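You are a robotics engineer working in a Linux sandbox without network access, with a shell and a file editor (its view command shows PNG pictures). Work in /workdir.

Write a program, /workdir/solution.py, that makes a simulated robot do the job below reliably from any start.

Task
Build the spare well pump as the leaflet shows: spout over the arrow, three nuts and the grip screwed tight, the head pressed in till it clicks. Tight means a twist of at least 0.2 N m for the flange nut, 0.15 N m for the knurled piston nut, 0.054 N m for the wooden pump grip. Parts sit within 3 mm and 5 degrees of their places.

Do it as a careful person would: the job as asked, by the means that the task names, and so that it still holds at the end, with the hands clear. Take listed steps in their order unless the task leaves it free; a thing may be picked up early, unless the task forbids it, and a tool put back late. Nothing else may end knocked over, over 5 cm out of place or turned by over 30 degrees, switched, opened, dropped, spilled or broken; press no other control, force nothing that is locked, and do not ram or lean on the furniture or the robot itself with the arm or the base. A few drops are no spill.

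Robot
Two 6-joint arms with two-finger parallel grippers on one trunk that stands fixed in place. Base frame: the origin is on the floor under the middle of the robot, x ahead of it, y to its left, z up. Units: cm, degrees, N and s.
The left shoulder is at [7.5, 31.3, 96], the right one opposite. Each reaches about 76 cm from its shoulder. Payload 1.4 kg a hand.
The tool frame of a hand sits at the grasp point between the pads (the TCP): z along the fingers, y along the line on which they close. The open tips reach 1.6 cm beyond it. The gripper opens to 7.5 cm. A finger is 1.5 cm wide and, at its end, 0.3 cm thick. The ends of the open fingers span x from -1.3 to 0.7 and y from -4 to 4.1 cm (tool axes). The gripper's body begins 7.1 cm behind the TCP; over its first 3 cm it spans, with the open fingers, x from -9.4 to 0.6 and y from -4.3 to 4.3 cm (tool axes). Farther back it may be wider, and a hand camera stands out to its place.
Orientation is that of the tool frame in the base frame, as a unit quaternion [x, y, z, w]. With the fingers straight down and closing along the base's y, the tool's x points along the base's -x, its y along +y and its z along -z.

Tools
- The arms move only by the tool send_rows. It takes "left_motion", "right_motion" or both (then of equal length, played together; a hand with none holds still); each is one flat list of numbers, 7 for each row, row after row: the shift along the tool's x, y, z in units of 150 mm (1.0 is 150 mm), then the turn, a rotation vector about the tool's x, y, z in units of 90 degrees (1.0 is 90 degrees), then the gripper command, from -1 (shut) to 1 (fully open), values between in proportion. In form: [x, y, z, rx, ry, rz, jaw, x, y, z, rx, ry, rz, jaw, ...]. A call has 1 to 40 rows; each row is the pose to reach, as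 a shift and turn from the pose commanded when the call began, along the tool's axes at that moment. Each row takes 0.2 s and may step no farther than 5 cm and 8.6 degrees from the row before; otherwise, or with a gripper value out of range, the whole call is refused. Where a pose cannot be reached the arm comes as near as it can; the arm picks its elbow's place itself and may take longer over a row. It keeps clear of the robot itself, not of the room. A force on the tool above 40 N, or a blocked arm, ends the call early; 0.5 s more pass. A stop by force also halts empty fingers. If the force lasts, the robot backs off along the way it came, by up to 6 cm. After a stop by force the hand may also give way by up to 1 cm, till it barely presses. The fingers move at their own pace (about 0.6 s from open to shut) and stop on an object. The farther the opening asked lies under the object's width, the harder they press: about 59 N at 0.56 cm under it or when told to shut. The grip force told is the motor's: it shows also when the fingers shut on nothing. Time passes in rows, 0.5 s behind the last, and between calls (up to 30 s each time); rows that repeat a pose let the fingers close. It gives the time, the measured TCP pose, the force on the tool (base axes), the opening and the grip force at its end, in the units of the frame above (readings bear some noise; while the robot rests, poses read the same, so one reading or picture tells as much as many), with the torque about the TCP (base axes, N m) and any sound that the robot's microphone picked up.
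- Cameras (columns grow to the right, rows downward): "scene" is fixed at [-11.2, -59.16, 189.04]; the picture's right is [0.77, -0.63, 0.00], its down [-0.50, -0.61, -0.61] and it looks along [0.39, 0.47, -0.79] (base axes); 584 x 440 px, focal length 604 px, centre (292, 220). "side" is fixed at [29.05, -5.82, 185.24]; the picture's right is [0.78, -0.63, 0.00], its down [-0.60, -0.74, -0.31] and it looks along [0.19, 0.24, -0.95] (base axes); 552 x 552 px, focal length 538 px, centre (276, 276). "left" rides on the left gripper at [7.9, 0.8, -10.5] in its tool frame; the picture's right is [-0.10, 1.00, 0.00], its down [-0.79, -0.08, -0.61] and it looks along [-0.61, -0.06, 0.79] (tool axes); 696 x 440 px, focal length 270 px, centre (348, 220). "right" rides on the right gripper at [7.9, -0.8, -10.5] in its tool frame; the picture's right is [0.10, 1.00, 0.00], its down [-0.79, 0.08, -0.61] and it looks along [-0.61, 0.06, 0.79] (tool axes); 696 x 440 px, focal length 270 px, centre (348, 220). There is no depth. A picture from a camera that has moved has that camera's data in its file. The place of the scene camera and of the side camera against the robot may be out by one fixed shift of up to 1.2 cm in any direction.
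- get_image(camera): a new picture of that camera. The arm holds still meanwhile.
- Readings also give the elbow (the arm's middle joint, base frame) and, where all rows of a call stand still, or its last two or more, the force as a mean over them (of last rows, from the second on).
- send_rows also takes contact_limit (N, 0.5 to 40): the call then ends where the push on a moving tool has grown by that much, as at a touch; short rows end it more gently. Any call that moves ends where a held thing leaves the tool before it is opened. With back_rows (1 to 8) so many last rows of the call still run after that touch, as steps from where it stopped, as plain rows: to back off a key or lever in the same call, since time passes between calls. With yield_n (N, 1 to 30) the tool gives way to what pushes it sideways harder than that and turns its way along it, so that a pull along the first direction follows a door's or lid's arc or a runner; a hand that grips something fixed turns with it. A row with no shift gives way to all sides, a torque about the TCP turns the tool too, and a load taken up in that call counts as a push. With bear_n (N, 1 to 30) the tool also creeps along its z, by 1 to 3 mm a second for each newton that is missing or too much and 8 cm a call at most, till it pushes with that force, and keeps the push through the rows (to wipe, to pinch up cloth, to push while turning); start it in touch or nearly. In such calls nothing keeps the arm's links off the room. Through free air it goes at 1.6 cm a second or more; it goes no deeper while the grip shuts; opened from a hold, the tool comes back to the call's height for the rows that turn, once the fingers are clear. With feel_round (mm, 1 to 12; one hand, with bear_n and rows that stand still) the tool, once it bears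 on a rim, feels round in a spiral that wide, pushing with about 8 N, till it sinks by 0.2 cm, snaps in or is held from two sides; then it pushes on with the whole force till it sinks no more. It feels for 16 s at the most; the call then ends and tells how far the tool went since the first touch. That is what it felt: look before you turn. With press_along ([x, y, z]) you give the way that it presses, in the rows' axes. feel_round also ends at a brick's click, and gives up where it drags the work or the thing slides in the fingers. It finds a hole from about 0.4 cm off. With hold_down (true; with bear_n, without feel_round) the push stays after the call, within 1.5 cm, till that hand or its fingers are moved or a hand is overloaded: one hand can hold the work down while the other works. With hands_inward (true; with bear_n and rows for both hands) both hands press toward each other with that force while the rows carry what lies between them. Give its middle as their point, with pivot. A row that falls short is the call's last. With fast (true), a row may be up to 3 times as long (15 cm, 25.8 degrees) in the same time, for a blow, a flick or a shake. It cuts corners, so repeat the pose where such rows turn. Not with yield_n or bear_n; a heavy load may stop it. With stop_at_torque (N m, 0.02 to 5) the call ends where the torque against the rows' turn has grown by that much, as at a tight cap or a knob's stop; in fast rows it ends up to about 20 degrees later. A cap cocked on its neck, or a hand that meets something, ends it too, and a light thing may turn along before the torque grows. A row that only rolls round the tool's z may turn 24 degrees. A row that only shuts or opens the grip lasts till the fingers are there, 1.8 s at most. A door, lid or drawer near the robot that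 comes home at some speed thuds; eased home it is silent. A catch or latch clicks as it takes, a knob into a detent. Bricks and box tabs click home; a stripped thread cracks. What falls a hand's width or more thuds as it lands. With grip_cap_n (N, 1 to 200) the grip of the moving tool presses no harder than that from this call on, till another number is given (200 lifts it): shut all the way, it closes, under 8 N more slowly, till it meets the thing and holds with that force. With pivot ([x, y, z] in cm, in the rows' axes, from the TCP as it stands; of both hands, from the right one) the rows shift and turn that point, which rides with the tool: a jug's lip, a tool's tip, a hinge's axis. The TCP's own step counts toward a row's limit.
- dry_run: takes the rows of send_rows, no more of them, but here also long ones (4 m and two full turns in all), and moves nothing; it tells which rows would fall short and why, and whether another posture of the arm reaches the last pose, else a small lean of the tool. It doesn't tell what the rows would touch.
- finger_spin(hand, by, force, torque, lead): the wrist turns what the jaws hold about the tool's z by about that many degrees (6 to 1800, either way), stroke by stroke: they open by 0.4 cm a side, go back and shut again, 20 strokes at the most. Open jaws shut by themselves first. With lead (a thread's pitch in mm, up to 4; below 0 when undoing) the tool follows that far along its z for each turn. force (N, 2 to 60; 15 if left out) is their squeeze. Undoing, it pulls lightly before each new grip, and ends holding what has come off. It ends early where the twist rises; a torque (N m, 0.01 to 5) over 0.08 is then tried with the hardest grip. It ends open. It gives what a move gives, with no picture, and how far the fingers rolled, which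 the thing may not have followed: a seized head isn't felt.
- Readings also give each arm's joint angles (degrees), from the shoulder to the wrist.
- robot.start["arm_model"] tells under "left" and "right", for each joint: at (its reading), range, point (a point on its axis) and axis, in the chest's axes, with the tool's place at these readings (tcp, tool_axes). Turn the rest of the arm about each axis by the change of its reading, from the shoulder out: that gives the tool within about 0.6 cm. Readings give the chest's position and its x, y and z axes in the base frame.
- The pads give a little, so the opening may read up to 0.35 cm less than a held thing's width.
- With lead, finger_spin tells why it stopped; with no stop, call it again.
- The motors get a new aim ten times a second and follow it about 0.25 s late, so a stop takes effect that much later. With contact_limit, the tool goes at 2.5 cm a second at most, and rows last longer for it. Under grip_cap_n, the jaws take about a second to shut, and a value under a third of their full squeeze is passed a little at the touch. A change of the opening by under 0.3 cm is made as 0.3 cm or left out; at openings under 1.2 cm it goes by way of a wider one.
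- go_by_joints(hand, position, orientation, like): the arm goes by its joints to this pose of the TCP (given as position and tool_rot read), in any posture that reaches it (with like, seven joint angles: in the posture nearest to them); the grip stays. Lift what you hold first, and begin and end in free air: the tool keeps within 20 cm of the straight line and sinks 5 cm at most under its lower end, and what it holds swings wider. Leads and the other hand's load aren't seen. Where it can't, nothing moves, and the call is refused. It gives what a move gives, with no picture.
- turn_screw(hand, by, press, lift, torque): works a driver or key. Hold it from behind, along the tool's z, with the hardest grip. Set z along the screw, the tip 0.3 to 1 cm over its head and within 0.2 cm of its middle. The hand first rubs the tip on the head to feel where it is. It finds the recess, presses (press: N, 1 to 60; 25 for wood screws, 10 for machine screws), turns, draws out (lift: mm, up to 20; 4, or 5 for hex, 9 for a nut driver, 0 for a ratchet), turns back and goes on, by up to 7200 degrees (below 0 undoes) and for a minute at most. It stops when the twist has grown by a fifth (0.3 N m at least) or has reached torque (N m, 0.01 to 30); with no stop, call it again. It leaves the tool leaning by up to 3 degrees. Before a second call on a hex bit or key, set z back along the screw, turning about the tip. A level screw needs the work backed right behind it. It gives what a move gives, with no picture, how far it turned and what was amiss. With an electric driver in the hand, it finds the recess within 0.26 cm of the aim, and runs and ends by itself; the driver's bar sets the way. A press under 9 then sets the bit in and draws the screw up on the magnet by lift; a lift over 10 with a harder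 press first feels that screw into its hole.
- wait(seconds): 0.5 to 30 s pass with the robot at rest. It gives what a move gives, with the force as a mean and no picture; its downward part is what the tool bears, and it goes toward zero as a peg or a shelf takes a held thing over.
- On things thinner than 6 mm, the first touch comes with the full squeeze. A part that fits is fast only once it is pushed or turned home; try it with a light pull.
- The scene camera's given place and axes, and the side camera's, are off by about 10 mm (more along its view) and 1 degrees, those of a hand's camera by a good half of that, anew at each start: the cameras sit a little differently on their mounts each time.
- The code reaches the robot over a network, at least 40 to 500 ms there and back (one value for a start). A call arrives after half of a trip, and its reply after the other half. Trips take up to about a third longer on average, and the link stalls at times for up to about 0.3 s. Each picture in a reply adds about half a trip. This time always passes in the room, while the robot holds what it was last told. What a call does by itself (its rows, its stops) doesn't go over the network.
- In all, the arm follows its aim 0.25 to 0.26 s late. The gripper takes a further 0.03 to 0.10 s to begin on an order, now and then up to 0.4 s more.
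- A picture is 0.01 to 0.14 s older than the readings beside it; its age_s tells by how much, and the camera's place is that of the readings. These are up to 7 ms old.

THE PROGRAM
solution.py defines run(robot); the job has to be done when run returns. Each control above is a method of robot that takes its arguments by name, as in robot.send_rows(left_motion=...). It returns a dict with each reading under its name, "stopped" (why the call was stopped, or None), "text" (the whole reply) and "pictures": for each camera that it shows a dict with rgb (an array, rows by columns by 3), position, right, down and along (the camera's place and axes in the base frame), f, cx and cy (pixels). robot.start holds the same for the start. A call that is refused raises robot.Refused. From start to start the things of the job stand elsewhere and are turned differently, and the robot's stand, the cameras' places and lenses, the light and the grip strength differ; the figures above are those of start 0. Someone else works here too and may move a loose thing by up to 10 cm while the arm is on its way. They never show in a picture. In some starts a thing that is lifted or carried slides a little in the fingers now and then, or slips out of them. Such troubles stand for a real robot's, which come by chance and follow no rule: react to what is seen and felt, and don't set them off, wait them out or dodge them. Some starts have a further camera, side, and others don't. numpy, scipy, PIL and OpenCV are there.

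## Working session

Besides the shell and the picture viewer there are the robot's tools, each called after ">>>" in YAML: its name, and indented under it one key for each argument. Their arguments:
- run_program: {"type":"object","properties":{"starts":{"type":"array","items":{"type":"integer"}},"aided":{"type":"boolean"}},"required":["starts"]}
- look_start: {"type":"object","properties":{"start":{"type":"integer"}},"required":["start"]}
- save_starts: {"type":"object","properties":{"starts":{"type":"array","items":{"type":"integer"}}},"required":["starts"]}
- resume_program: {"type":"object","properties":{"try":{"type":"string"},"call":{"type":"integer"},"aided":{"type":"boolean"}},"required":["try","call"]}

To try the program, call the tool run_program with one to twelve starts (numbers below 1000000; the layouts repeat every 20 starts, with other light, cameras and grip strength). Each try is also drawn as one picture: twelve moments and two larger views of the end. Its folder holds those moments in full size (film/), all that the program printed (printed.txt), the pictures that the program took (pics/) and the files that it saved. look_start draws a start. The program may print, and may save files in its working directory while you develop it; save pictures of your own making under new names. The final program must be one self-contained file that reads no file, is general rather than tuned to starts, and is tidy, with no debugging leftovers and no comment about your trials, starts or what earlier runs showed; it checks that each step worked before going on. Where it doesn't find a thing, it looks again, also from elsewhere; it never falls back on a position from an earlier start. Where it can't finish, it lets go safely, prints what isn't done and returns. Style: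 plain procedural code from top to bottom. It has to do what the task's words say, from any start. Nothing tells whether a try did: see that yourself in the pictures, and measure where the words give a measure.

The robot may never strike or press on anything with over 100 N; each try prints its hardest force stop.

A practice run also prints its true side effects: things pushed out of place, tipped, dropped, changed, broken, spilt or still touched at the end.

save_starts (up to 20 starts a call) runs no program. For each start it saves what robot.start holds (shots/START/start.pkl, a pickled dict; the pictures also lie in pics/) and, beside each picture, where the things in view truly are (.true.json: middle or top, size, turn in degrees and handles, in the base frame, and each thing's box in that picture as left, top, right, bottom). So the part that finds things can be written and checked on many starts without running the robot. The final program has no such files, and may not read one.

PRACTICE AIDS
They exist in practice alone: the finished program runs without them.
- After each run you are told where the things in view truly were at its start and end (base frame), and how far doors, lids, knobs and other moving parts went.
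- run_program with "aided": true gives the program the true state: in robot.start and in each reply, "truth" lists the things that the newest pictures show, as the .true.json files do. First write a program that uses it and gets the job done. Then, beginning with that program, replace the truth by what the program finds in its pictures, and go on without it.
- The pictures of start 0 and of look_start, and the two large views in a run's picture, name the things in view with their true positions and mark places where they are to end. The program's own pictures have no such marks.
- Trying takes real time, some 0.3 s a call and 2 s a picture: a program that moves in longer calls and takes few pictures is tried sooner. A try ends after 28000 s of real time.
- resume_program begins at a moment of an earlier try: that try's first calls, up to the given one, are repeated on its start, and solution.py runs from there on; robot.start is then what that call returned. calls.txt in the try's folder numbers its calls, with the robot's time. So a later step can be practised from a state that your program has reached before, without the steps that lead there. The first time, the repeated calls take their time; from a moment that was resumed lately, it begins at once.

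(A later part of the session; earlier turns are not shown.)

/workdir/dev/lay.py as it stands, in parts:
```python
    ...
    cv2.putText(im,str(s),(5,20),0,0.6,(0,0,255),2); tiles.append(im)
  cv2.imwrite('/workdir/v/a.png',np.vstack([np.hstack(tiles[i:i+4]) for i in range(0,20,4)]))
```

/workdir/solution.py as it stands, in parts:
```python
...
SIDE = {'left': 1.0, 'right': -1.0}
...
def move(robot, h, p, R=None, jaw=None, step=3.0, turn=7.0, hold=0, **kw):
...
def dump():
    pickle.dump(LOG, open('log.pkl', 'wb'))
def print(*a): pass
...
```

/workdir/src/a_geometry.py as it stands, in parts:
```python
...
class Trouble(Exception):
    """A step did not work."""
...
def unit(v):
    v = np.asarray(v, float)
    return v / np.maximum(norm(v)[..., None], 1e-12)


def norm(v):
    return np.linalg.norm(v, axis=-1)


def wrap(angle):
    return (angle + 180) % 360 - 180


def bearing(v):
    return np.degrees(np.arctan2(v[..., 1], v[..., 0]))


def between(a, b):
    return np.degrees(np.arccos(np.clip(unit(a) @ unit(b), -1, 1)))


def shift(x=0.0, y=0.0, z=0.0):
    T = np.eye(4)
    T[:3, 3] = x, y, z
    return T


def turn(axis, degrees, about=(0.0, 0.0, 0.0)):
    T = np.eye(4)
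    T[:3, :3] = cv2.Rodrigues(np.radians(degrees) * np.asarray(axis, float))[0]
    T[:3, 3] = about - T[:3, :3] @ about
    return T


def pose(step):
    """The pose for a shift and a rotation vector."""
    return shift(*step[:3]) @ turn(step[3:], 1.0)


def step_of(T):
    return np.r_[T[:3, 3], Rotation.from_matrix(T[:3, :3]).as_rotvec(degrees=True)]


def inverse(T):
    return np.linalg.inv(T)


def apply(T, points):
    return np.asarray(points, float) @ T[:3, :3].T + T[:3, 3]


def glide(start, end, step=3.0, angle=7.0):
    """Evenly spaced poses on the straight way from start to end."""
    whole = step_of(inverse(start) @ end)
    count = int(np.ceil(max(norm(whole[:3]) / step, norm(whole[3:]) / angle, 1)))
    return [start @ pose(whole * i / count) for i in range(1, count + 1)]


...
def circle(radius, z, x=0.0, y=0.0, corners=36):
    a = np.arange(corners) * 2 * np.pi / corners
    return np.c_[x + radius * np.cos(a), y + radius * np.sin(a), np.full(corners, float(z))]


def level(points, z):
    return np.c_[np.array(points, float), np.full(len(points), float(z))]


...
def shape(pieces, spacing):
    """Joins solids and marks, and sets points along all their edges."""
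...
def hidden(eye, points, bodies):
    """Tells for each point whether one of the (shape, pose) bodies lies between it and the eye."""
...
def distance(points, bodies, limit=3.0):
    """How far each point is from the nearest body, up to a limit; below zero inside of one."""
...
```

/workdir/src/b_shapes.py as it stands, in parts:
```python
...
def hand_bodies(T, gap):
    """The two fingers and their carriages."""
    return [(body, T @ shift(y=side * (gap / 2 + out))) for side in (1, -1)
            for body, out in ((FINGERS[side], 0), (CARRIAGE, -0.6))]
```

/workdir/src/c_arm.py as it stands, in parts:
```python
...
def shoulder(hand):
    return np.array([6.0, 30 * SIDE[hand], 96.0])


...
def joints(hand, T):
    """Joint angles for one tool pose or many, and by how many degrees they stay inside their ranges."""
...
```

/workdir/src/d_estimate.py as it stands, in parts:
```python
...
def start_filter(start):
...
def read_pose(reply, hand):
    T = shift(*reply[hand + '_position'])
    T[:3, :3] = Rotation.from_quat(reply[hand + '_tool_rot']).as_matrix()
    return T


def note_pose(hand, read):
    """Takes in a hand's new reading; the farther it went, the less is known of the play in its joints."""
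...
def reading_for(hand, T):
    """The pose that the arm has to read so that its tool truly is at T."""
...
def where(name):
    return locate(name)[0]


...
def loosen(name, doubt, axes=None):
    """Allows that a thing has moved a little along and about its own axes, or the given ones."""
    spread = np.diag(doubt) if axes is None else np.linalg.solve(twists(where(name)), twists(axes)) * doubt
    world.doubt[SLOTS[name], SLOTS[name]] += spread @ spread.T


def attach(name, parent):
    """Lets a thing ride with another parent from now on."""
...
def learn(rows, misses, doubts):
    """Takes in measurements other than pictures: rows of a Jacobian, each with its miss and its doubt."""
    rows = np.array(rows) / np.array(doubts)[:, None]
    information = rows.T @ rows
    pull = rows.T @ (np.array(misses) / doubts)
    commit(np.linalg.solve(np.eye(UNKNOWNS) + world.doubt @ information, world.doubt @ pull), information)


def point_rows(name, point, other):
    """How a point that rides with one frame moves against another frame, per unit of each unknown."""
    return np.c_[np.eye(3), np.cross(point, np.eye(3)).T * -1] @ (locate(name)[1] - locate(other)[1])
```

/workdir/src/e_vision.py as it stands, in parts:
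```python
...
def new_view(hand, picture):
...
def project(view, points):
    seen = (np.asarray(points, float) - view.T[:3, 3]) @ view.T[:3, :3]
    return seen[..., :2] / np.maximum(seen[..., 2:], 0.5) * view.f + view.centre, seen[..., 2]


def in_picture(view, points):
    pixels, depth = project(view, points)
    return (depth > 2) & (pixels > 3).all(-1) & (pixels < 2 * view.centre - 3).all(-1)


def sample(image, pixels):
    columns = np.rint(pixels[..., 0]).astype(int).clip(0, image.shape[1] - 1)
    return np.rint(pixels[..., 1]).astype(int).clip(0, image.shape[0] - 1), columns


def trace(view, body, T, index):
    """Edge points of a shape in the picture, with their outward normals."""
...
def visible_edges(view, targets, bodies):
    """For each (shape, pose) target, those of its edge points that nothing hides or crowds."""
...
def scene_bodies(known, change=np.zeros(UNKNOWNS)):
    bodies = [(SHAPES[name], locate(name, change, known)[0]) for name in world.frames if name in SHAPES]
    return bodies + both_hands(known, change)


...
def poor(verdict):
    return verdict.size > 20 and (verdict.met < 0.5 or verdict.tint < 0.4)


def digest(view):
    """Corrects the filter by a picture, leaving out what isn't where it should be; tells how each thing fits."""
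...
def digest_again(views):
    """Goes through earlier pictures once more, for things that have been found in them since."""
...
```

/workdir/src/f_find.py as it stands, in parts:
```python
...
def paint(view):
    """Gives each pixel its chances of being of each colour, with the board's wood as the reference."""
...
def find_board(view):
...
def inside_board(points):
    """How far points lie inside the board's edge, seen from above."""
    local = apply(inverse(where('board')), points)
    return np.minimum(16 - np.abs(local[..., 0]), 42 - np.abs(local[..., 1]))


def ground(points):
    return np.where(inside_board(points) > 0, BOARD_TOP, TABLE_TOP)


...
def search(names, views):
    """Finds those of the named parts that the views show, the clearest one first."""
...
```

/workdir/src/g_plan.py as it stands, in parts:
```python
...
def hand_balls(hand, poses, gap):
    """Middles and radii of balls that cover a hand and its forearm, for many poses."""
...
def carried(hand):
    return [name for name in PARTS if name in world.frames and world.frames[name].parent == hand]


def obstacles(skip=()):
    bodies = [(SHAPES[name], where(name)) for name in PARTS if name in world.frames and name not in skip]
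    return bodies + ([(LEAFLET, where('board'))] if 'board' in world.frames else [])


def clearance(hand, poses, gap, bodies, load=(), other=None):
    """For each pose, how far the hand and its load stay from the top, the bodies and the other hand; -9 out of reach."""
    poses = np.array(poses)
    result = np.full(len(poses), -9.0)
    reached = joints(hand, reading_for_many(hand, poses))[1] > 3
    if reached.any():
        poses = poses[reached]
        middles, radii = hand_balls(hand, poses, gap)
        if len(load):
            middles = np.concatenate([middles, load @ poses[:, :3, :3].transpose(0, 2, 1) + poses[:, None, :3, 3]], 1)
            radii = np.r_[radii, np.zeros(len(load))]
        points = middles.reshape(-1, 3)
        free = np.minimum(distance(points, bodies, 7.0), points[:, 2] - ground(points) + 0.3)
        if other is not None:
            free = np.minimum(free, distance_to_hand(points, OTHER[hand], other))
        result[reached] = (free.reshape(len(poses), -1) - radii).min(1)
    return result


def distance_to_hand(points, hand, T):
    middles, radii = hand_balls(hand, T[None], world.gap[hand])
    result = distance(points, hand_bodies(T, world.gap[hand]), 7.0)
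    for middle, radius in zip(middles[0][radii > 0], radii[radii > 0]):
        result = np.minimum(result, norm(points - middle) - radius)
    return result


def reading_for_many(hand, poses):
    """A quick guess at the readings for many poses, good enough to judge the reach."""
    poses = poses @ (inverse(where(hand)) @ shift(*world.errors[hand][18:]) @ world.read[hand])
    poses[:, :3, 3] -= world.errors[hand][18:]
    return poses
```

```bash
cd /workdir; python - <<'E'
s=open('src/g_plan.py').read()
a=s.index("def clearance("); b=s.index("def distance_to_hand")
s=s[:a]+'''def clearance(hand, poses, gap, bodies, load=(), other=None):
    """For each pose, how far a hand and its load are from the top, the bodies, the other hand and the end of reach."""
    poses = np.array(poses)
    readings = poses @ (inverse(where(hand)) @ shift(*world.errors[hand][18:]) @ world.read[hand])
    readings[:, :3, 3] -= world.errors[hand][18:]
    result = joints(hand, readings)[1] / 2 - 1
    reached = result > -1
    if reached.any():
        poses = poses[reached]
        middles, radii = hand_balls(hand, poses, gap)
        if len(load):
            middles = np.concatenate([middles, load @ poses[:, :3, :3].transpose(0, 2, 1) + poses[:, None, :3, 3]], 1)
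            radii = np.r_[radii, np.zeros(len(load))]
        points = middles.reshape(-1, 3)
        free = np.minimum(distance(points, bodies, 7.0), points[:, 2] - ground(points) + 0.3)
        if other is not None:
            free = np.minimum(free, distance_to_hand(points, OTHER[hand], other))
        result[reached] = np.minimum(result[reached], (free.reshape(len(poses), -1) - radii).min(1))
    return result


'''+s[b:s.index("def reading_for_many")]+'''def load_points(hand):
    points = [apply(world.frames[name].T, SHAPES[name].at[::5]) for name in carried(hand)]
    return np.vstack(points) if points else ()


def natural(hand, T, back, up, share):
    """A pose drawn back and up from T, and turned by some share toward the arm's own direction."""
    out = unit((T[:3, 3] - shoulder(hand)) * (1, 1, 0))
    point = T[:3, 3] - back * out + up * Z
    pitch = between(T[:3, 2], -Z)
    easy = aim(point, bearing(out), pitch if carried(hand) else max(pitch, 45))
    T = shift(*point - T[:3, 3]) @ T
    return T @ pose(share * step_of(inverse(T) @ easy))


def find_way(hand, goal, gap):
    """Poses by which a hand gets to a goal without touching anything, or None."""
    start, bodies, load, other = where(hand), obstacles(carried(hand)), load_points(hand), where(OTHER[hand])
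    ends = clearance(hand, [start, goal], gap, bodies, load, other) - 0.25
    chance, ways = np.random.default_rng(1), [[start, goal]]
    for i in range(300):
        size = 3 + i / 12
        vias = [natural(hand, T, *chance.uniform((-0.2, 0, -0.5), 1).clip(min=(-1, 0, 0)) * (size, size, 1))
                for T in (start, goal)]
        ways.append([start] + (vias, vias[:1], vias[1:], vias)[i % 4] + [goal])
    for way in ways:
        poses = [start] + [T for a, b in zip(way, way[1:]) for T in glide(a, b, 1.5, 6.0)]
        gone = np.r_[0, np.cumsum(norm(np.diff([T[:3, 3] for T in poses], axis=0)))]
        need = np.minimum(2.0, np.minimum(ends[0] + 0.15 * gone, ends[1] + 0.15 * (gone[-1] - gone)))
        if (clearance(hand, poses[::4], gap, bodies, load, other) >= need[::4]).all():
            if (clearance(hand, poses, gap, bodies, load, other) >= need).all():
                return way[1:]
    return None
'''
open('src/g_plan.py','w').write(s)
E
cat > src/h_move.py <<'E'


# ---------------------------------------------------------------- moving and looking

def note(reply):
    world.reply = reply
    for hand in HANDS:
        note_pose(hand, read_pose(reply, hand))
        world.gap[hand] = reply[hand + '_finger_gap']


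def send(legs, **options):
    """Plays rows of (commanded pose, opening) for one hand or both, and tells whether all of them ran."""
    motion = {}
    for hand, rows in legs.items():
        back = inverse(world.sent[hand])
        motion[hand + '_motion'] = [float(value) for T, gap in rows
                                    for value in (*step_of(back @ T) / (15, 15, 15, 90, 90, 90), 2 * gap / OPEN - 1)]
    reply = world.robot.send_rows(**motion, **options)
    note(reply)
    done = not reply['stopped'] and 'out of reach' not in reply['text']
    for hand, rows in legs.items():
        world.sent[hand], world.jaw[hand] = rows[-1]
        if not done or 'bear_n' in options:
            world.sent[hand], world.trim[hand] = world.read[hand], np.eye(4)
    return done


def command(hand, T):
    return reading_for(hand, T) @ world.trim[hand]


def go(hand, T, gap=None, step=2.0, **options):
    """Moves a hand straight to a pose."""
    gap = world.jaw[hand] if gap is None else gap
    rows = [(P, gap) for P in glide(world.sent[hand], command(hand, T), step, 8.2)]
    return all(send({hand: rows[i:i + 40]}, **options) for i in range(0, len(rows), 40))


def miss(hand, T):
    """How far a hand is from a pose, with 8 degrees counted as a centimetre."""
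    step = step_of(inverse(where(hand)) @ T)
    return max(norm(step[:3]), norm(step[3:]) / 8)


def settle(hand, T, tolerance=0.06):
    """Moves to a pose in free air and trims the command until the soft arm has truly got there."""
    go(hand, T)
    for _ in range(3):
        if miss(hand, T) < tolerance:
            break
        trim = step_of(inverse(world.read[hand]) @ world.sent[hand])
        world.trim[hand] = pose(trim.clip((-1.5,) * 3 + (-6,) * 3, (1.5,) * 3 + (6,) * 3))
        go(hand, T)


def set_jaws(hand, gap, rows=1, **options):
    send({hand: [(world.sent[hand], min(gap, OPEN))] * rows}, **options)


def travel(hand, goal, gap=None):
    """Takes a hand through free air to a pose."""
    way = find_way(hand, goal, world.gap[hand] if gap is None else max(gap, world.gap[hand]))
    if way is None:
        raise Trouble(f'the {hand} hand finds no free way')
    world.trim[hand] = np.eye(4)
    for T in way:
        if not go(hand, T, gap, 4.0):
            raise Trouble(f'the {hand} hand was stopped on its way')


def park(hand):
    T = aim((27, 38 * SIDE[hand], 101), -10 * SIDE[hand], 20)
    if miss(hand, T) > 3:
        travel(hand, T)


def picture(hand):
    view = new_view(hand, world.robot.get_image(camera=hand)['pictures'][hand])
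    paint(view)
    return view


def look(hand):
    view = picture(hand)
    view.report = digest(view)
    return view


def watch(hand, point, partner):
    """Sets a hand's camera on a point, looking across the line of sight of the partner hand at the given pose."""
    poses = [aim(point, heading, pitch) @ shift(-1.5, 0, -far)
             for heading in range(-120, 121, 10) for pitch in (20, 35, 50, 65) for far in (8, 12)]
    free = clearance(hand, poses, OPEN, obstacles(), other=partner)
    bodies = hand_bodies(partner, world.gap[OTHER[hand]]) + obstacles(carried(OTHER[hand]))
    sight = unit((point - apply(partner, LENS[OTHER[hand]][:3, 3])) * (1, 1, 0))
    best = (-9, None)
    for T, room in zip(poses, free):
        if room > 2.5:
            eye = apply(T, LENS[hand][:3, 3])
            way = unit(point - eye)
            marks = point - 1.2 * way + np.outer((-0.5, 0, 0.5), np.cross(way, Z)) + 0.3 * Z
            score = (1 - abs(way @ sight) - 0.5 * abs(way[2] + 0.4) - hidden(eye, marks, bodies).mean()
                     - 0.03 * norm(point - eye) + 0.1 * min(room, 5) - 0.002 * miss(hand, T))
            best = max(best, (score, T), key=lambda entry: entry[0])
    if best[1] is None:
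        raise Trouble(f'the {hand} hand finds no place to watch from')
    if miss(hand, best[1]) > 2:
        travel(hand, best[1], OPEN)


# ---------------------------------------------------------------- the survey

LOOKOUTS = (((30, 10, 106), 0, 18, 0.0), ((34, 15, 100), 35, 10, OPEN), ((38, 28, 100), 0, 15, 0.0),
            ((36, 22, 101), -65, 18, OPEN))


def face_arrow(views):
    """Turns the foot's model round if its white arrow shows on the other side."""
    scores = []
    for T in (where('foot'), where('foot') @ turn(Z, 180)):
        points, score = apply(T, level([(3.8, -0.5), (3.8, 0.5), (4.2, 0), (4.7, 0)], 1.45)), 0
        for view in views:
            seen = points[in_picture(view, points) & ~hidden(view.T[:3, 3], points, view.hands + [(SHAPES['foot'], T)])]
            score += (0.5 - view.colours[sample(view.rgb, project(view, seen)[0]) + (DARK,)]).sum()
        scores.append(score)
    if scores[1] > scores[0]:
        lay('foot', where('foot') @ turn(Z, 180))


def survey():
    views = []
    for hand in sorted(HANDS, key=lambda h: -where(h)[1, 3] * SIDE[h]):
        park(hand)
    for hand, s in SIDE.items():
        for (x, y, z), heading, pitch, gap in LOOKOUTS:
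            travel(hand, aim((x, y * s, z), heading * s, pitch), gap)
            views.append(picture(hand))
            if 'board' not in world.frames:
                find_board(views[-1])
            digest(views[-1])
        park(hand)
    search(('foot', 'barrel', 'gasket', 'head', 'grip'), views)
    face_arrow(views)
    digest_again(views)
    search(('piston', 'poppet', 'knurl', 'seal', 'nut1', 'nut2'), views)
    digest_again(views)


def begin(robot):
    world.robot, world.reply = robot, robot.start
    start_filter(robot.start)
    world.sent, world.jaw = dict(world.read), dict.fromkeys(HANDS, OPEN)
    world.trim = {hand: np.eye(4) for hand in HANDS}
E
cat > src/i_handle.py <<'E'


# ---------------------------------------------------------------- taking and placing

# For each part: the height on it where the pads take it, its width there, how far out on the pads, and the squeeze.
HOLDS = {'gasket': (0.15, 6.16, 1.2, 12), 'poppet': (2.8, 1.26, 1.15, 25), 'barrel': (10.6, 5.56, 0.0, 200),
         'nut1': (1.1, 2.62, 1.0, 25), 'nut2': (1.1, 2.62, 1.0, 25), 'piston': (14.2, 0.78, 0.3, 200),
         'seal': (0.9, 4.24, 1.15, 12), 'knurl': (1.8, 2.4, 0.7, 30), 'head': (1.2, 5.76, 0.8, 200),
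         'grip': (2.77, 2.16, 0.2, 200)}


def pads(name):
    return np.array([0.15, 0, HOLDS[name][2]])


def opening(name):
    return min(HOLDS[name][1] + 1.8, OPEN)


def hold_on(name, heading, pitch):
    """The tool's pose in a part's own frame when it holds that part."""
    return aim((0, 0, HOLDS[name][0]), heading, pitch) @ shift(*-pads(name))


def heading_of(T):
    return wrap(bearing(T[:3, 1]) - 90)


def upright(hold, point, heading):
    """The tool's pose when a part, held as given, stands upright on a point."""
    return shift(*point) @ turn(Z, heading - heading_of(hold)) @ hold


def choose_hold(name, hands, pitches, rate):
    """The hand and the hold that suit best, both where a part lies and by rate(hand, holds) for what comes after."""
    T, bodies = where(name), obstacles([name])
    headings = (90, -90) if name in ('gasket', 'grip') else range(0, 360, 10)
    holds = [hold_on(name, heading, pitch) for pitch in pitches for heading in headings]
    wish = np.repeat(0.04 * np.abs(np.array(pitches) - pitches[0]) / 5, len(headings))
    best = (0, None, None)
    for hand in hands:
        poses = [T @ hold for hold in holds]
        free = np.min([clearance(hand, [move(P) for P in poses], opening(name), bodies) + extra for move, extra in
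                       ((lambda P: P, 0.3), (lambda P: P @ shift(z=-4), -0.3), (lambda P: shift(z=3) @ P, -0.3))], 0)
        good = np.nonzero(free > 0.45)[0]
        if len(good):
            reach = np.array([min(joints(hand, poses[i])[1], 30) for i in good])
            scores = np.minimum(free[good], 1.2) + reach / 60 - wish[good]
            scores = scores + np.minimum(rate(hand, [holds[i] for i in good]), 2) * 2
            best = max(best, (scores.max(), hand, holds[good[scores.argmax()]]), key=lambda entry: entry[0])
    return best[1:]


def take_hold(hand, name):
    """Shuts the jaws on a part, which then rides with the hand, centred between the pads."""
    _, width, _, squeeze = HOLDS[name]
    set_jaws(hand, 0.0, 3, grip_cap_n=squeeze)
    if abs(world.gap[hand] + 0.1 - width) > 0.45:
        return False
    loosen(name, (0.06, 0.4, 0.06, 3, 1, 3), where(hand) @ shift(*pads(name)))
    attach(name, hand)
    for _ in range(2):
        across = where(hand)[:3, 1]
        points = apply(where(name), [(0, 0, HOLDS[name][0] + along) for along in (-0.6, 0.6)])
        learn([across @ point_rows(name, point, hand) for point in points], (where(hand)[:3, 3] - points) @ across,
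              (0.05, 0.05))
    return True


def let_go(hand, name, parent=None):
    attach(name, parent)
    set_jaws(hand, opening(name), 2, grip_cap_n=200)
    loosen(name, (0.1, 0.1, 0.1, 1, 1, 1))


def pick(hand, name, hold):
    travel(hand, where(name) @ hold @ shift(z=-4), opening(name))
    look(hand)
    settle(hand, where(name) @ hold @ shift(z=-1.5), 0.15)
    look(hand)
    settle(hand, where(name) @ hold)
    if not take_hold(hand, name):
        raise Trouble(f'the {name} is not between the fingers')
    go(hand, shift(z=3) @ where(hand))
    loosen(name, (0.1, 0.02, 0.1, 0.3, 3, 0.3), where(hand) @ shift(*pads(name)))
    look(hand)


def line_up(hand, goal, tolerance=0.04):
    """Brings a hand to goal(), which changes as both cameras tell more."""
    for _ in range(6):
        settle(hand, goal(), tolerance)
        look(OTHER[hand])
        look(hand)
        if miss(hand, goal()) < 1.5 * tolerance:
            return
E
cat > dev/hook.py <<'E'


# ================= dev hooks
import pickle, os, time, json
np.set_printoptions(precision=2, suppress=True, linewidth=200)
DEV = SimpleNamespace(calls=0, log=None, truth=None, n=0, save=True, t0=time.time())
TN={'pump foot':'foot','rubber gasket':'gasket','brass poppet':'poppet','pump barrel':'barrel','pump piston':'piston','leather seal':'seal','flange nut':'nut','knurled piston nut':'knurl','pump head':'head','wooden pump grip':'grip','pump board':'board'}
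def L(*a):
    if DEV.log is None: DEV.log = open('log.txt', 'w')
    print(*a, file=DEV.log, flush=True)
def P(*a):
    print(*a); L(*a)
def extra(r):
    return [l for l in r['text'].split('\n') if l.strip() and not l.startswith(('t:', 'left_', 'right_', 'chest', 'left joints allow', 'right joints allow'))]
def hp(T):
    return f'({T[0,3]:.2f} {T[1,3]:.2f} {T[2,3]:.2f} h{heading_of(T):.1f} p{between(T[:3,2],-Z):.1f} r{np.degrees(np.arcsin(T[2,1])):.1f})'
class Rob:
    def __init__(s, r): s.r = r; s.start = r.start
    def __getattr__(s, n):
        f = getattr(s.r, n)
        def g(**k):
            DEV.calls += 1
            r = f(**k); DEV.last = r
            if 'truth' in r and r['truth']: DEV.truth = r['truth']
            if n == 'get_image': DEV.pic = r['pictures'][k['camera']]
            return r
        return g
_send = send
def send(legs, **o):
    d = _send(legs, **o); r = world.reply
    for h, rows in legs.items():
        e = world.read[h] @ inverse(rows[-1][0])
        L(f"#{DEV.calls} t{r['t']:.0f} {h[0]} n{len(rows)} {hp(where(h))} lag{world.read[h][:3,3]-rows[-1][0][:3,3]} {step_of(e)[3:].round(1)} F{r[h+'_force']} T{r[h+'_wrist_torque']} g{r[h+'_finger_gap']}/{r[h+'_grip_force']}", o or '', r['stopped'] or '', extra(r) or '')
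    return d
def draw(view, k=2):
    im = cv2.resize((view.rgb[:,:,::-1]**0.8*255).astype(np.uint8), None, fx=k, fy=k, interpolation=cv2.INTER_CUBIC)
    bodies = scene_bodies({})
    for (body,T),(idx,o) in zip(bodies, visible_edges(view,bodies,bodies)):
        if body is CARRIAGE or not len(idx): continue
        for u in trace(view,body,T,idx).pixels: cv2.circle(im,tuple(((u+0.5)*k-0.5).round().astype(int)),1,(0,255,0),-1)
    return im[::-1,::-1].copy()
def rep(r): return ' '.join(f'{n}:{v.size:.0f}/{v.met:.2f}/{v.tint:.2f}'+('!' if poor(v) else '') for n,v in r.items())
def pp(T): return f'({T[0,3]:.2f} {T[1,3]:.2f} {T[2,3]:.2f} tilt{between(T[:3,2],Z):.1f}@{bearing(T[:3,2]):.0f} yaw{bearing(T[:3,0]):.1f})'
_look = look
def look(hand):
    before = where(hand); bh = {n: where(n) for h in HANDS for n in carried(h)}
    v = _look(hand)
    L(f'#{DEV.calls} look {hand[0]} dT{step_of(inverse(before)@where(hand))}', rep(v.report), *[f'{n} d{where(n)[:3,3]-T[:3,3]} {pp(where(n))}' for n,T in bh.items()])
    if DEV.save: cv2.imwrite(f'o{DEV.calls:04d}.jpg', draw(v))
    return v
def truth(*names):
    for t in DEV.truth or ():
        if TN.get(t['name']) in names or not names: P('   truth', {k: v for k, v in t.items() if k not in ('box', 'size')})
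def checkpoint(tag):
    d = dict(vars(world)); d.pop('robot'); d['calls'] = DEV.calls
    pickle.dump(d, open(f'ck_{tag}.pkl', 'wb')); P(f"== {tag} call {DEV.calls} t {world.reply['t']:.0f} real {time.time()-DEV.t0:.0f}")
def restore(robot, path):
    d = pickle.load(open('/workdir/runs/' + path, 'rb')); DEV.calls = d.pop('calls'); vars(world).update(d); world.robot = Rob(robot)
def snap(cam):
    world.robot.get_image(camera=cam)
E
cat > dev/x1.py <<'E'
def run(robot):
    begin(Rob(robot))
    survey()
    for n in PARTS: L(n, pp(where(n)))
    checkpoint('survey')
    foot = lambda z: where('foot') @ shift(z=z)
    def rate(hand, holds):
        return np.max([clearance(hand, [foot(7) @ turn(Z, a) @ h for h in holds], OPEN, obstacles(['gasket'])) for a in (0, 180)], 0)
    hand, hold = choose_hold('gasket', HANDS, (30, 20, 40), rate)
    P(hand, hp(where('gasket') @ hold))
    pick(hand, 'gasket', hold)
    a = max((0, 180), key=lambda a: joints(hand, foot(7) @ turn(Z, a) @ hold)[1])
    goal = lambda z: foot(z) @ turn(Z, a) @ inverse(world.frames['gasket'].T)
    travel(hand, goal(8))
    watch(OTHER[hand], apply(foot(6.4), (0, 6.6 * SIDE[hand], 0)), where(hand))
    line_up(hand, lambda: goal(6.8))
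    checkpoint('over')
    go(hand, goal(5.6), step=0.4)
    look(hand); look(OTHER[hand])
    go(hand, goal(3.6), step=0.4)
    look(hand); look(OTHER[hand])
    let_go(hand, 'gasket', 'foot')
    go(hand, where(hand) @ shift(z=-4))
    look(hand); look(OTHER[hand])
    P(pp(inverse(where('foot')) @ where('gasket')))
    truth('foot', 'gasket')
    checkpoint('gasket')
E
cat > mk.sh <<'E'
#!/bin/bash
cd /workdir; cat src/[a-z]*.py dev/hook.py dev/$1.py > solution.py; python -m py_compile solution.py
E
chmod +x mk.sh; ./mk.sh x1
```

```text
(no output)
```

>>> run_program:
  starts: [1]
  aided: true

```text
start 1: the program crashed; ended at 0 s after 0 calls; force stops 0; side effects: none; picture: runs/010_start1/film.png
truly, at the start (base frame, cm): pump foot middle [53.6, 2.0, 76.4], turned -90.0 degrees; rubber gasket middle [37.0, 31.0, 74.1], turned -90.0 degrees; brass poppet middle [46.6, 19.7, 74.8], turned -60.0 degrees; pump barrel middle [50.4, 31.0, 79.4], turned -90.0 degrees; pump piston middle [43.6, -35.5, 81.4], turned 82.0 degrees; leather seal middle [61.3, -24.3, 73.9], turned -168.0 degrees; flange nut middle [43.6, 12.4, 74.0], turned -70.0 degrees; flange nut middle [36.2, 2.9, 74.0], turned 74.0 degrees; knurled piston nut middle [41.3, -11.0, 74.5], turned 5.0 degrees; pump head middle [51.0, -32.0, 74.6], turned -90.0 degrees; wooden pump grip middle [38.0, -30.0, 75.1], turned -90.0 degrees; pump board middle [47.0, 2.0, 73.2], turned -90.0 degrees
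truly, at the end (base frame, cm): pump foot middle [53.6, 2.0, 76.4], turned -90.0 degrees; rubber gasket middle [37.0, 31.0, 74.1], turned -90.0 degrees; brass poppet middle [46.6, 19.7, 74.8], turned -60.0 degrees; pump barrel middle [50.4, 31.0, 79.4], turned -90.0 degrees; pump piston middle [43.6, -35.5, 81.4], turned 82.0 degrees; leather seal middle [61.3, -24.3, 73.9], turned -168.0 degrees; flange nut middle [43.6, 12.4, 74.0], turned -70.0 degrees; flange nut middle [36.2, 2.9, 74.0], turned 74.0 degrees; knurled piston nut middle [41.3, -11.0, 74.5], turned 5.0 degrees; pump head middle [51.0, -32.0, 74.6], turned -90.0 degrees; wooden pump grip middle [38.0, -30.0, 75.1], turned -90.0 degrees; pump board middle [47.0, 2.0, 73.2], turned -90.0 degrees
Traceback (most recent call last):
  File "solution.py", line 1201, in run
    survey()
    ~~~~~~^^
  File "solution.py", line 1022, in survey
    park(hand)
    ~~~~^^^^^^
  File "solution.py", line 963, in park
    travel(hand, T)
    ~~~~~~^^^^^^^^^
  File "solution.py", line 951, in travel
    way = find_way(hand, goal, world.gap[hand] if gap is None else max(gap, world.gap[hand]))
  File "solution.py", line 874, in find_way
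    ends = clearance(hand, [start, goal], gap, bodies, load, other) - 0.25
           ~~~~~~~~~^^^^^^^^^^^^^^^^^^^^^^^^^^^^^^^^^^^^^^^^^^^^^^^
  File "solution.py", line 841, in clearance
    free = np.minimum(distance(points, bodies, 7.0), points[:, 2] - ground(points) + 0.3)
                                                                    ~~~~~~^^^^^^^^
  File "solution.py", line 704, in ground
    return np.where(inside_board(points) > 0, BOARD_TOP, TABLE_TOP)
                    ~~~~~~~~~~~~^^^^^^^^
  File "solution.py", line 699, in inside_board
    local = apply(inverse(where('board')), points)
                          ~~~~~^^^^^^^^^
  File "solution.py", line 395, in where
    return locate(name)[0]
           ~~~~~~^^^^^^
  File "solution.py", line 387, in locate
    T, J = locate(world.frames[name].parent, change, known)
                  ~~~~~~~~~~~~^^^^^^
KeyError: 'board'
```

```bash
cd /workdir; python - <<'E'
s=open('src/f_find.py').read()
s=s.replace("""    return np.where(inside_board(points) > 0, BOARD_TOP, TABLE_TOP)""","""    return np.where(inside_board(points) > 0, BOARD_TOP, TABLE_TOP) if 'board' in world.frames else BOARD_TOP""")
open('src/f_find.py','w').write(s)
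E
./mk.sh x1
```

```text
(no output)
```

>>> run_program:
  starts: [1]
  aided: true

```text
start 1: the program crashed; ended at 42 s after 30 calls; force stops 0; side effects: spare pump gasket is still touched; picture: runs/011_start1/film.png
truly, at the start (base frame, cm): pump foot middle [53.6, 2.0, 76.4], turned -90.0 degrees; rubber gasket middle [37.0, 31.0, 74.1], turned -90.0 degrees; brass poppet middle [46.6, 19.7, 74.8], turned -60.0 degrees; pump barrel middle [50.4, 31.0, 79.4], turned -90.0 degrees; pump piston middle [43.6, -35.5, 81.4], turned 82.0 degrees; leather seal middle [61.3, -24.3, 73.9], turned -168.0 degrees; flange nut middle [43.6, 12.4, 74.0], turned -70.0 degrees; flange nut middle [36.2, 2.9, 74.0], turned 74.0 degrees; knurled piston nut middle [41.3, -11.0, 74.5], turned 5.0 degrees; pump head middle [51.0, -32.0, 74.6], turned -90.0 degrees; wooden pump grip middle [38.0, -30.0, 75.1], turned -90.0 degrees; pump board middle [47.0, 2.0, 73.2], turned -90.0 degrees
truly, at the end (base frame, cm): pump foot middle [53.6, 2.0, 76.4], turned -90.0 degrees; rubber gasket middle [36.9, 31.0, 74.1], turned -90.0 degrees; brass poppet middle [46.6, 19.7, 74.8], turned -60.0 degrees; pump barrel middle [50.4, 31.0, 79.4], turned -90.0 degrees; pump piston middle [43.6, -35.5, 81.4], turned 82.0 degrees; leather seal middle [61.3, -24.3, 73.9], turned -168.0 degrees; flange nut middle [43.6, 12.4, 74.0], turned -70.0 degrees; flange nut middle [36.2, 2.9, 74.0], turned 74.0 degrees; knurled piston nut middle [41.3, -11.0, 74.5], turned 5.0 degrees; pump head middle [51.0, -32.0, 74.6], turned -90.0 degrees; wooden pump grip middle [38.0, -30.0, 75.1], turned -90.0 degrees; pump board middle [47.0, 2.0, 73.2], turned -90.0 degrees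; pump leaflet middle [73.8, 4.5, 85.3], turned -89.0 degrees
== survey call 20 t 26 real 32
left (38.37 30.79 75.15 h90.0 p39.8 r-0.1)
Traceback (most recent call last):
  File "solution.py", line 1209, in run
    pick(hand, 'gasket', hold)
    ~~~~^^^^^^^^^^^^^^^^^^^^^^
  File "solution.py", line 1125, in pick
    raise Trouble(f'the {name} is not between the fingers')
<run_path>.Trouble: the gasket is not between the fingers
```

```bash
cd /workdir; cat $(ls -d runs/* | tail -1)/log.txt | cut -c1-330 | tail -n +12
```

```text
#20 t26 r n7 (27.06 -38.06 101.22 h10.0 p19.9 r-0.2) lag[ 0.07 -0.1   0.22] [-0.3  0.   0. ] F[0.4, -1.5, 1.4] T[0.06, 0.03, 0.02] g7.5/0.0   
foot (54.53 2.47 73.17 tilt0.3@-2 yaw0.1)
gasket (38.37 31.44 73.98 tilt0.2@119 yaw-0.0)
barrel (54.40 31.47 73.16 tilt0.1@-140 yaw-179.8)
poppet (48.04 20.16 73.18 tilt0.0@-60 yaw1.5)
nut1 (37.64 3.35 73.18 tilt0.0@3 yaw0.8)
nut2 (45.03 12.87 73.18 tilt0.1@41 yaw-0.2)
piston (45.12 -35.13 73.23 tilt0.1@135 yaw0.7)
seal (62.72 -23.91 72.99 tilt2.7@43 yaw-0.3)
knurl (42.76 -10.53 73.21 tilt0.1@162 yaw0.2)
head (52.49 -31.57 73.16 tilt0.2@-4 yaw0.6)
grip (39.46 -29.53 73.21 tilt0.5@-86 yaw-179.5)
== survey call 20 t 26 real 32
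left (38.37 30.79 75.15 h90.0 p39.8 r-0.1)
#21 t34 l n13 (38.44 28.17 78.24 h89.9 p40.0 r-0.1) lag[ 0.08 -0.03  0.03] [ 0.3  0.  -0.1] F[-3.0, 1.9, 0.8] T[0.0, 0.05, -0.01] g7.5/0.1   
#22 look l dT[-0.04 -0.38 -0.1   0.09  0.27 -0.38] board:504/1.00/1.00 gasket:795/0.88/0.97 barrel:1079/0.95/0.88 poppet:187/0.94/0.99 left:264/0.98/0.81
#23 t35 l n2 (38.60 29.74 76.46 h89.8 p39.7 r0.1) lag[ 0.1  -0.16  0.16] [-0.1  0.1 -0.1] F[1.3, -1.5, -1.1] T[-0.04, -0.01, 0.01] g7.5/0.1   
#24 t36 l n1 (38.50 29.92 76.26 h89.8 p39.9 r-0.3) lag[ 0.09 -0.14  0.1 ] [-0.1 -0.1 -0.1] F[2.3, -1.4, -0.3] T[-0.03, 0.0, 0.01] g7.5/0.1   
#25 look l dT[-0.    0.19 -0.03 -0.05  0.14  0.17] board:451/0.97/0.98 gasket:804/0.94/0.93 barrel:760/0.84/0.89 left:264/1.00/0.76
#26 t37 l n1 (38.47 30.91 75.11 h90.3 p39.8 r-0.3) lag[ 0.09 -0.1   0.1 ] [-0.1 -0.2  0.3] F[0.3, -0.8, 1.6] T[-0.01, -0.02, -0.01] g7.5/0.0   
#27 t38 l n1 (38.50 30.86 75.10 h89.6 p39.9 r0.2) lag[ 0.1  -0.09  0.03] [-0.   0.1  0.1] F[-0.8, 0.5, 0.8] T[-0.01, -0.03, 0.03] g7.5/0.1   
#28 t39 l n1 (38.42 30.92 75.09 h89.7 p39.9 r0.2) lag[ 0.03 -0.02 -0.05] [ 0.1  0.3 -0.1] F[0.0, -1.1, -0.9] T[-0.02, 0.02, 0.0] g7.5/0.1   
#29 t40 l n1 (38.38 30.84 75.15 h89.7 p39.7 r-0.2) lag[-0.08 -0.02 -0.07] [-0.   0.1 -0.2] F[1.0, -0.5, -1.5] T[0.0, 0.02, 0.0] g7.5/0.0   
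#30 t42 l n3 (38.52 30.82 75.24 h89.7 p39.7 r-0.2) lag[ 0.06 -0.04  0.02] [-0.   0.1 -0.2] F[0.2, -1.0, -0.1] T[0.0, -0.07, 0.02] g4.88/7.7 {'grip_cap_n': 12}  
```

```bash
cd /workdir; cat > dev/mont.py <<'E'
import sys,glob,cv2,numpy as np
# mont.py RUN ids... [-c x0 y0 x1 y1] [-s scale] [-n cols]
a=sys.argv[1:]; crop=None; sc=0.5; cols=2
if '-c' in a: i=a.index('-c'); crop=list(map(int,a[i+1:i+5])); del a[i:i+5]
if '-s' in a: i=a.index('-s'); sc=float(a[i+1]); del a[i:i+2]
if '-n' in a: i=a.index('-n'); cols=int(a[i+1]); del a[i:i+2]
d=sorted(glob.glob('/workdir/runs/'+(a[0]+'*' if a[0]!='-' else '*')))[-1]; t=[]
for k in a[1:]:
    if k[0]=='f': im=cv2.imread(sorted(glob.glob(d+'/film/*'))[int(k[1:])]); im=cv2.resize(im,(int(1392*sc),int(1392*sc*im.shape[0]/im.shape[1])))
    else:
        if k[0]=='p':
            f=glob.glob(d+'/pics/%03d_*.png'%int(k[1:]))[0]; im=cv2.imread(f)
            if 'left' in f or 'right' in f: im=im[::-1,::-1]
            im=cv2.resize((255*(im/255)**0.8).astype(np.uint8),None,fx=2,fy=2,interpolation=cv2.INTER_CUBIC)
        else: im=cv2.imread(d+'/o%04d.jpg'%int(k))
        if crop: im=im[crop[1]:crop[3],crop[0]:crop[2]]
        im=cv2.resize(im,None,fx=sc,fy=sc,interpolation=cv2.INTER_AREA if sc<1 else cv2.INTER_CUBIC)
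    t.append(cv2.putText(im.copy(),k,(5,20),0,0.6,(0,0,255),2))
H=max(i.shape[0] for i in t); W=max(i.shape[1] for i in t)
t=[cv2.copyMakeBorder(i,0,H-i.shape[0],0,W-i.shape[1],0) for i in t]; cols=min(cols,len(t))
while len(t)%cols: t.append(t[0]*0)
cv2.imwrite('/workdir/v/a.png',np.vstack([np.hstack(t[i:i+cols]) for i in range(0,len(t),cols)]))
E
ls runs/011_start1/film runs/011_start1/pics | tr '\n' ' '; python dev/mont.py - 25 f-1 -s 0.55
```

```text
runs/011_start1/film: 00_0s.png 01_6s.png 02_6s.png 03_12s.png 04_19s.png 05_19s.png 06_26s.png 07_26s.png 08_34s.png 09_40s.png 10_40s.png 11_42s.png  runs/011_start1/pics: 000_left.json 000_left.png 000_right.json 000_right.png 000_scene.json 000_scene.png 000_side.json 000_side.png 005_left.json 005_left.png 007_left.json 007_left.png 009_left.json 009_left.png 012_left.json 012_left.png 015_right.json 015_right.png 018_right.json 018_right.png 020_right.json 020_right.png 022_right.json 022_right.png 027_left.json 027_left.png 030_left.json 030_left.png 
```

View /workdir/v/a.png

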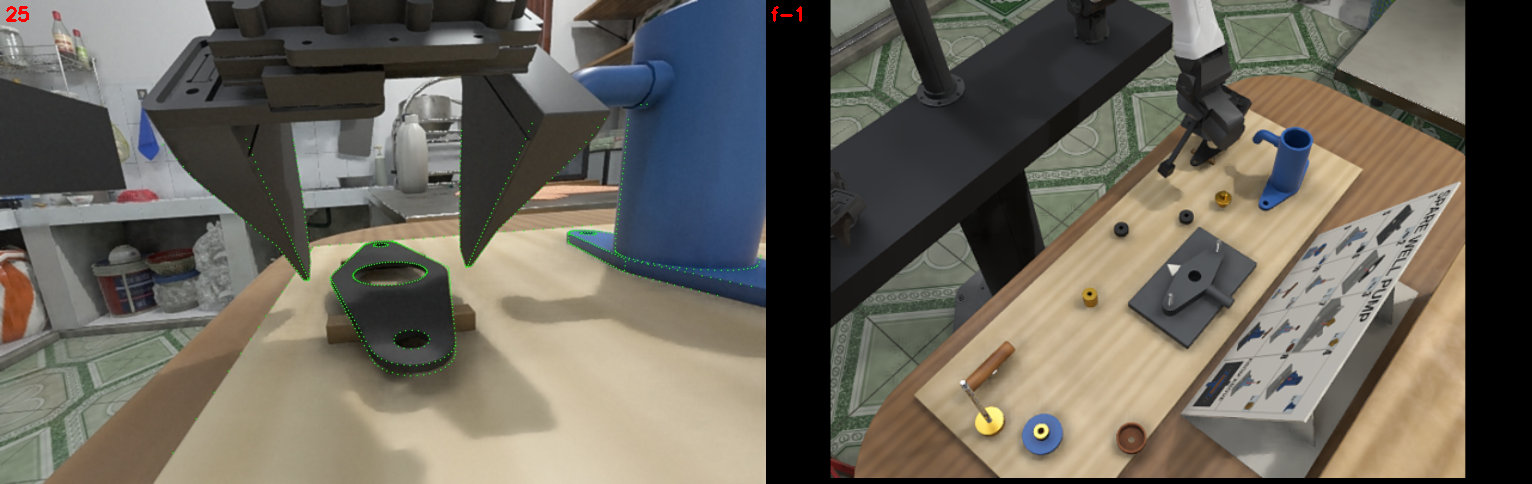

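```bash
cd /workdir; sed -n '1,8p;24,40p' runs/011_start1/calls.txt | cut -c1-150; python - <<'E'
s=open('src/h_move.py').read()
a=s.index("def face_arrow"); b=s.index("def survey")
s=s[:a]+'''def face_arrow(views):
    """Turns the foot's model round if its white arrow shows on the other side."""
    scores = []
    for T in (where('foot'), where('foot') @ turn(Z, 180)):
        arrow, plate = (apply(T, level([(3.8, -y), (3.8, y), (4.3, -y / 2), (4.3, y / 2)], 1.45)) for y in (0.4, 4))
        score = 0
        for view in views:
            seen = in_picture(view, arrow) & ~hidden(view.T[:3, 3], arrow, view.hands + [(SHAPES['foot'], T)])
            light, dark = (view.tone[sample(view.tone, project(view, points)[0])].min(1) for points in (arrow, plate))
            score += (light[seen] - np.median(dark) - 0.12).sum()
        scores.append(score)
    if scores[1] > scores[0]:
        lay('foot', where('foot') @ turn(Z, 180))


'''+s[b:]
open('src/h_move.py','w').write(s)
E
cat > dev/x1.py <<'E'
def run(robot):
    begin(Rob(robot))
    survey()
    P(pp(where('foot')))
    checkpoint('survey')
    hand='left'; hold=hold_on('gasket',90,40); name='gasket'
    travel(hand, where(name) @ hold @ shift(z=-4), opening(name))
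    look(hand)
    settle(hand, where(name) @ hold @ shift(z=-1.5), 0.15)
    look(hand)
    settle(hand, where(name) @ hold)
    checkpoint('at')
    for g in (6.3,5.9,5.5,5.1,4.5):
        set_jaws(hand,g,3); snap(hand)
    set_jaws(hand,7.5,3); snap(hand)
E
./mk.sh x1
```

```text
1 1.3 s send_rows
2 3.5 s send_rows
3 5.8 s send_rows
4 5.9 s get_image
5 7.8 s send_rows
6 8.0 s get_image
7 9.8 s send_rows
8 9.9 s get_image
24 36.2 s send_rows
25 36.3 s get_image
26 37.3 s send_rows
27 38.1 s send_rows
28 38.9 s send_rows
29 39.7 s send_rows
30 41.9 s send_rows
```

>>> run_program:
  starts: [1]

```text
start 1: the program ran to its end; ended at 49 s after 41 calls; force stops 0; side effects: none; picture: runs/012_start1/film.png
truly, at the start (base frame, cm): pump foot middle [53.6, 2.0, 76.4], turned -90.0 degrees; rubber gasket middle [37.0, 31.0, 74.1], turned -90.0 degrees; brass poppet middle [46.6, 19.7, 74.8], turned -60.0 degrees; pump barrel middle [50.4, 31.0, 79.4], turned -90.0 degrees; pump piston middle [43.6, -35.5, 81.4], turned 82.0 degrees; leather seal middle [61.3, -24.3, 73.9], turned -168.0 degrees; flange nut middle [43.6, 12.4, 74.0], turned -70.0 degrees; flange nut middle [36.2, 2.9, 74.0], turned 74.0 degrees; knurled piston nut middle [41.3, -11.0, 74.5], turned 5.0 degrees; pump head middle [51.0, -32.0, 74.6], turned -90.0 degrees; wooden pump grip middle [38.0, -30.0, 75.1], turned -90.0 degrees; pump board middle [47.0, 2.0, 73.2], turned -90.0 degrees
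truly, at the end (base frame, cm): pump foot middle [53.6, 2.0, 76.4], turned -90.0 degrees; rubber gasket middle [37.0, 31.0, 74.1], turned -90.0 degrees; brass poppet middle [46.6, 19.7, 74.8], turned -60.0 degrees; pump barrel middle [50.4, 31.0, 79.4], turned -90.0 degrees; pump piston middle [43.6, -35.5, 81.4], turned 82.0 degrees; leather seal middle [61.3, -24.3, 73.9], turned -168.0 degrees; flange nut middle [43.6, 12.4, 74.0], turned -70.0 degrees; flange nut middle [36.2, 2.9, 74.0], turned 74.0 degrees; knurled piston nut middle [41.3, -11.0, 74.5], turned 5.0 degrees; pump head middle [51.0, -32.0, 74.6], turned -90.0 degrees; wooden pump grip middle [38.0, -30.0, 75.1], turned -90.0 degrees; pump board middle [47.0, 2.0, 73.2], turned -90.0 degrees; pump leaflet middle [73.8, 4.5, 85.3], turned -89.0 degrees
(54.21 2.46 73.17 tilt0.3@6 yaw-179.9)
== survey call 20 t 26 real 28
== at call 29 t 39 real 36
```

```bash
cd /workdir; d=$(ls -d runs/* | tail -1); cat $d/log.txt | cut -c1-230 | tail -n 7; ls $d/pics | tail -12 | grep png
```

```text
== at call 29 t 39 real 36
#30 t41 l n3 (38.22 30.84 75.24 h90.2 p39.7 r-0.2) lag[ 0.05 -0.03 -0.01] [-0.   0.1 -0.1] F[0.3, -0.2, -0.7] T[0.03, -0.01, 0.02] g6.31/0.1   
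#32 t42 l n3 (38.21 30.83 75.24 h90.2 p39.7 r-0.2) lag[ 0.05 -0.04 -0.01] [-0.   0.1 -0.1] F[-0.7, -0.5, 0.2] T[-0.01, 0.02, 0.03] g5.92/1.0   
#34 t44 l n3 (38.21 30.82 75.24 h90.2 p39.7 r-0.2) lag[ 0.05 -0.05 -0.01] [-0.   0.1 -0.1] F[-0.5, -0.3, 0.7] T[-0.01, -0.01, -0.01] g5.46/2.9   
#36 t45 l n3 (38.21 30.82 75.24 h90.2 p39.7 r-0.2) lag[ 0.05 -0.05 -0.01] [-0.   0.1 -0.1] F[0.0, -0.6, -0.4] T[-0.03, -0.04, 0.03] g5.15/5.1   
#38 t47 l n3 (38.21 30.81 75.24 h90.1 p39.7 r-0.2) lag[ 0.05 -0.06 -0.01] [ 0.   0.1 -0.2] F[0.5, 0.2, 0.1] T[0.03, 0.0, 0.0] g4.67/10.5   
#40 t49 l n3 (38.21 30.81 75.25 h90.1 p39.7 r-0.2) lag[ 0.05 -0.06 -0.  ] [ 0.   0.1 -0.2] F[0.4, 0.0, 0.3] T[-0.05, -0.01, -0.02] g7.47/0.1   
037_left.png
039_left.png
041_left.png
044_left.png
046_left.png
048_left.png
```

```bash
cd /workdir; python - <<'E'
s=open('dev/mont.py').read()
s=s.replace("f=glob.glob(d+'/pics/%03d_*.png'%int(k[1:]))[0]; im","""calls=[int(l.split()[0]) for l in open(d+'/calls.txt') if 'get_image' in l]
            fs=[f for f in sorted(glob.glob(d+'/pics/*.png'),key=lambda f:int(f.split('/')[-1].split('_')[0])) if '/000_' not in f]
            f=fs[calls.index(int(k[1:]))-len(calls)]; im""")
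open('dev/mont.py','w').write(s)
E
python dev/mont.py - p31 p33 p35 p39 -c 400 330 1000 750 -s 0.7 -n 4
```

```text
(no output)
```

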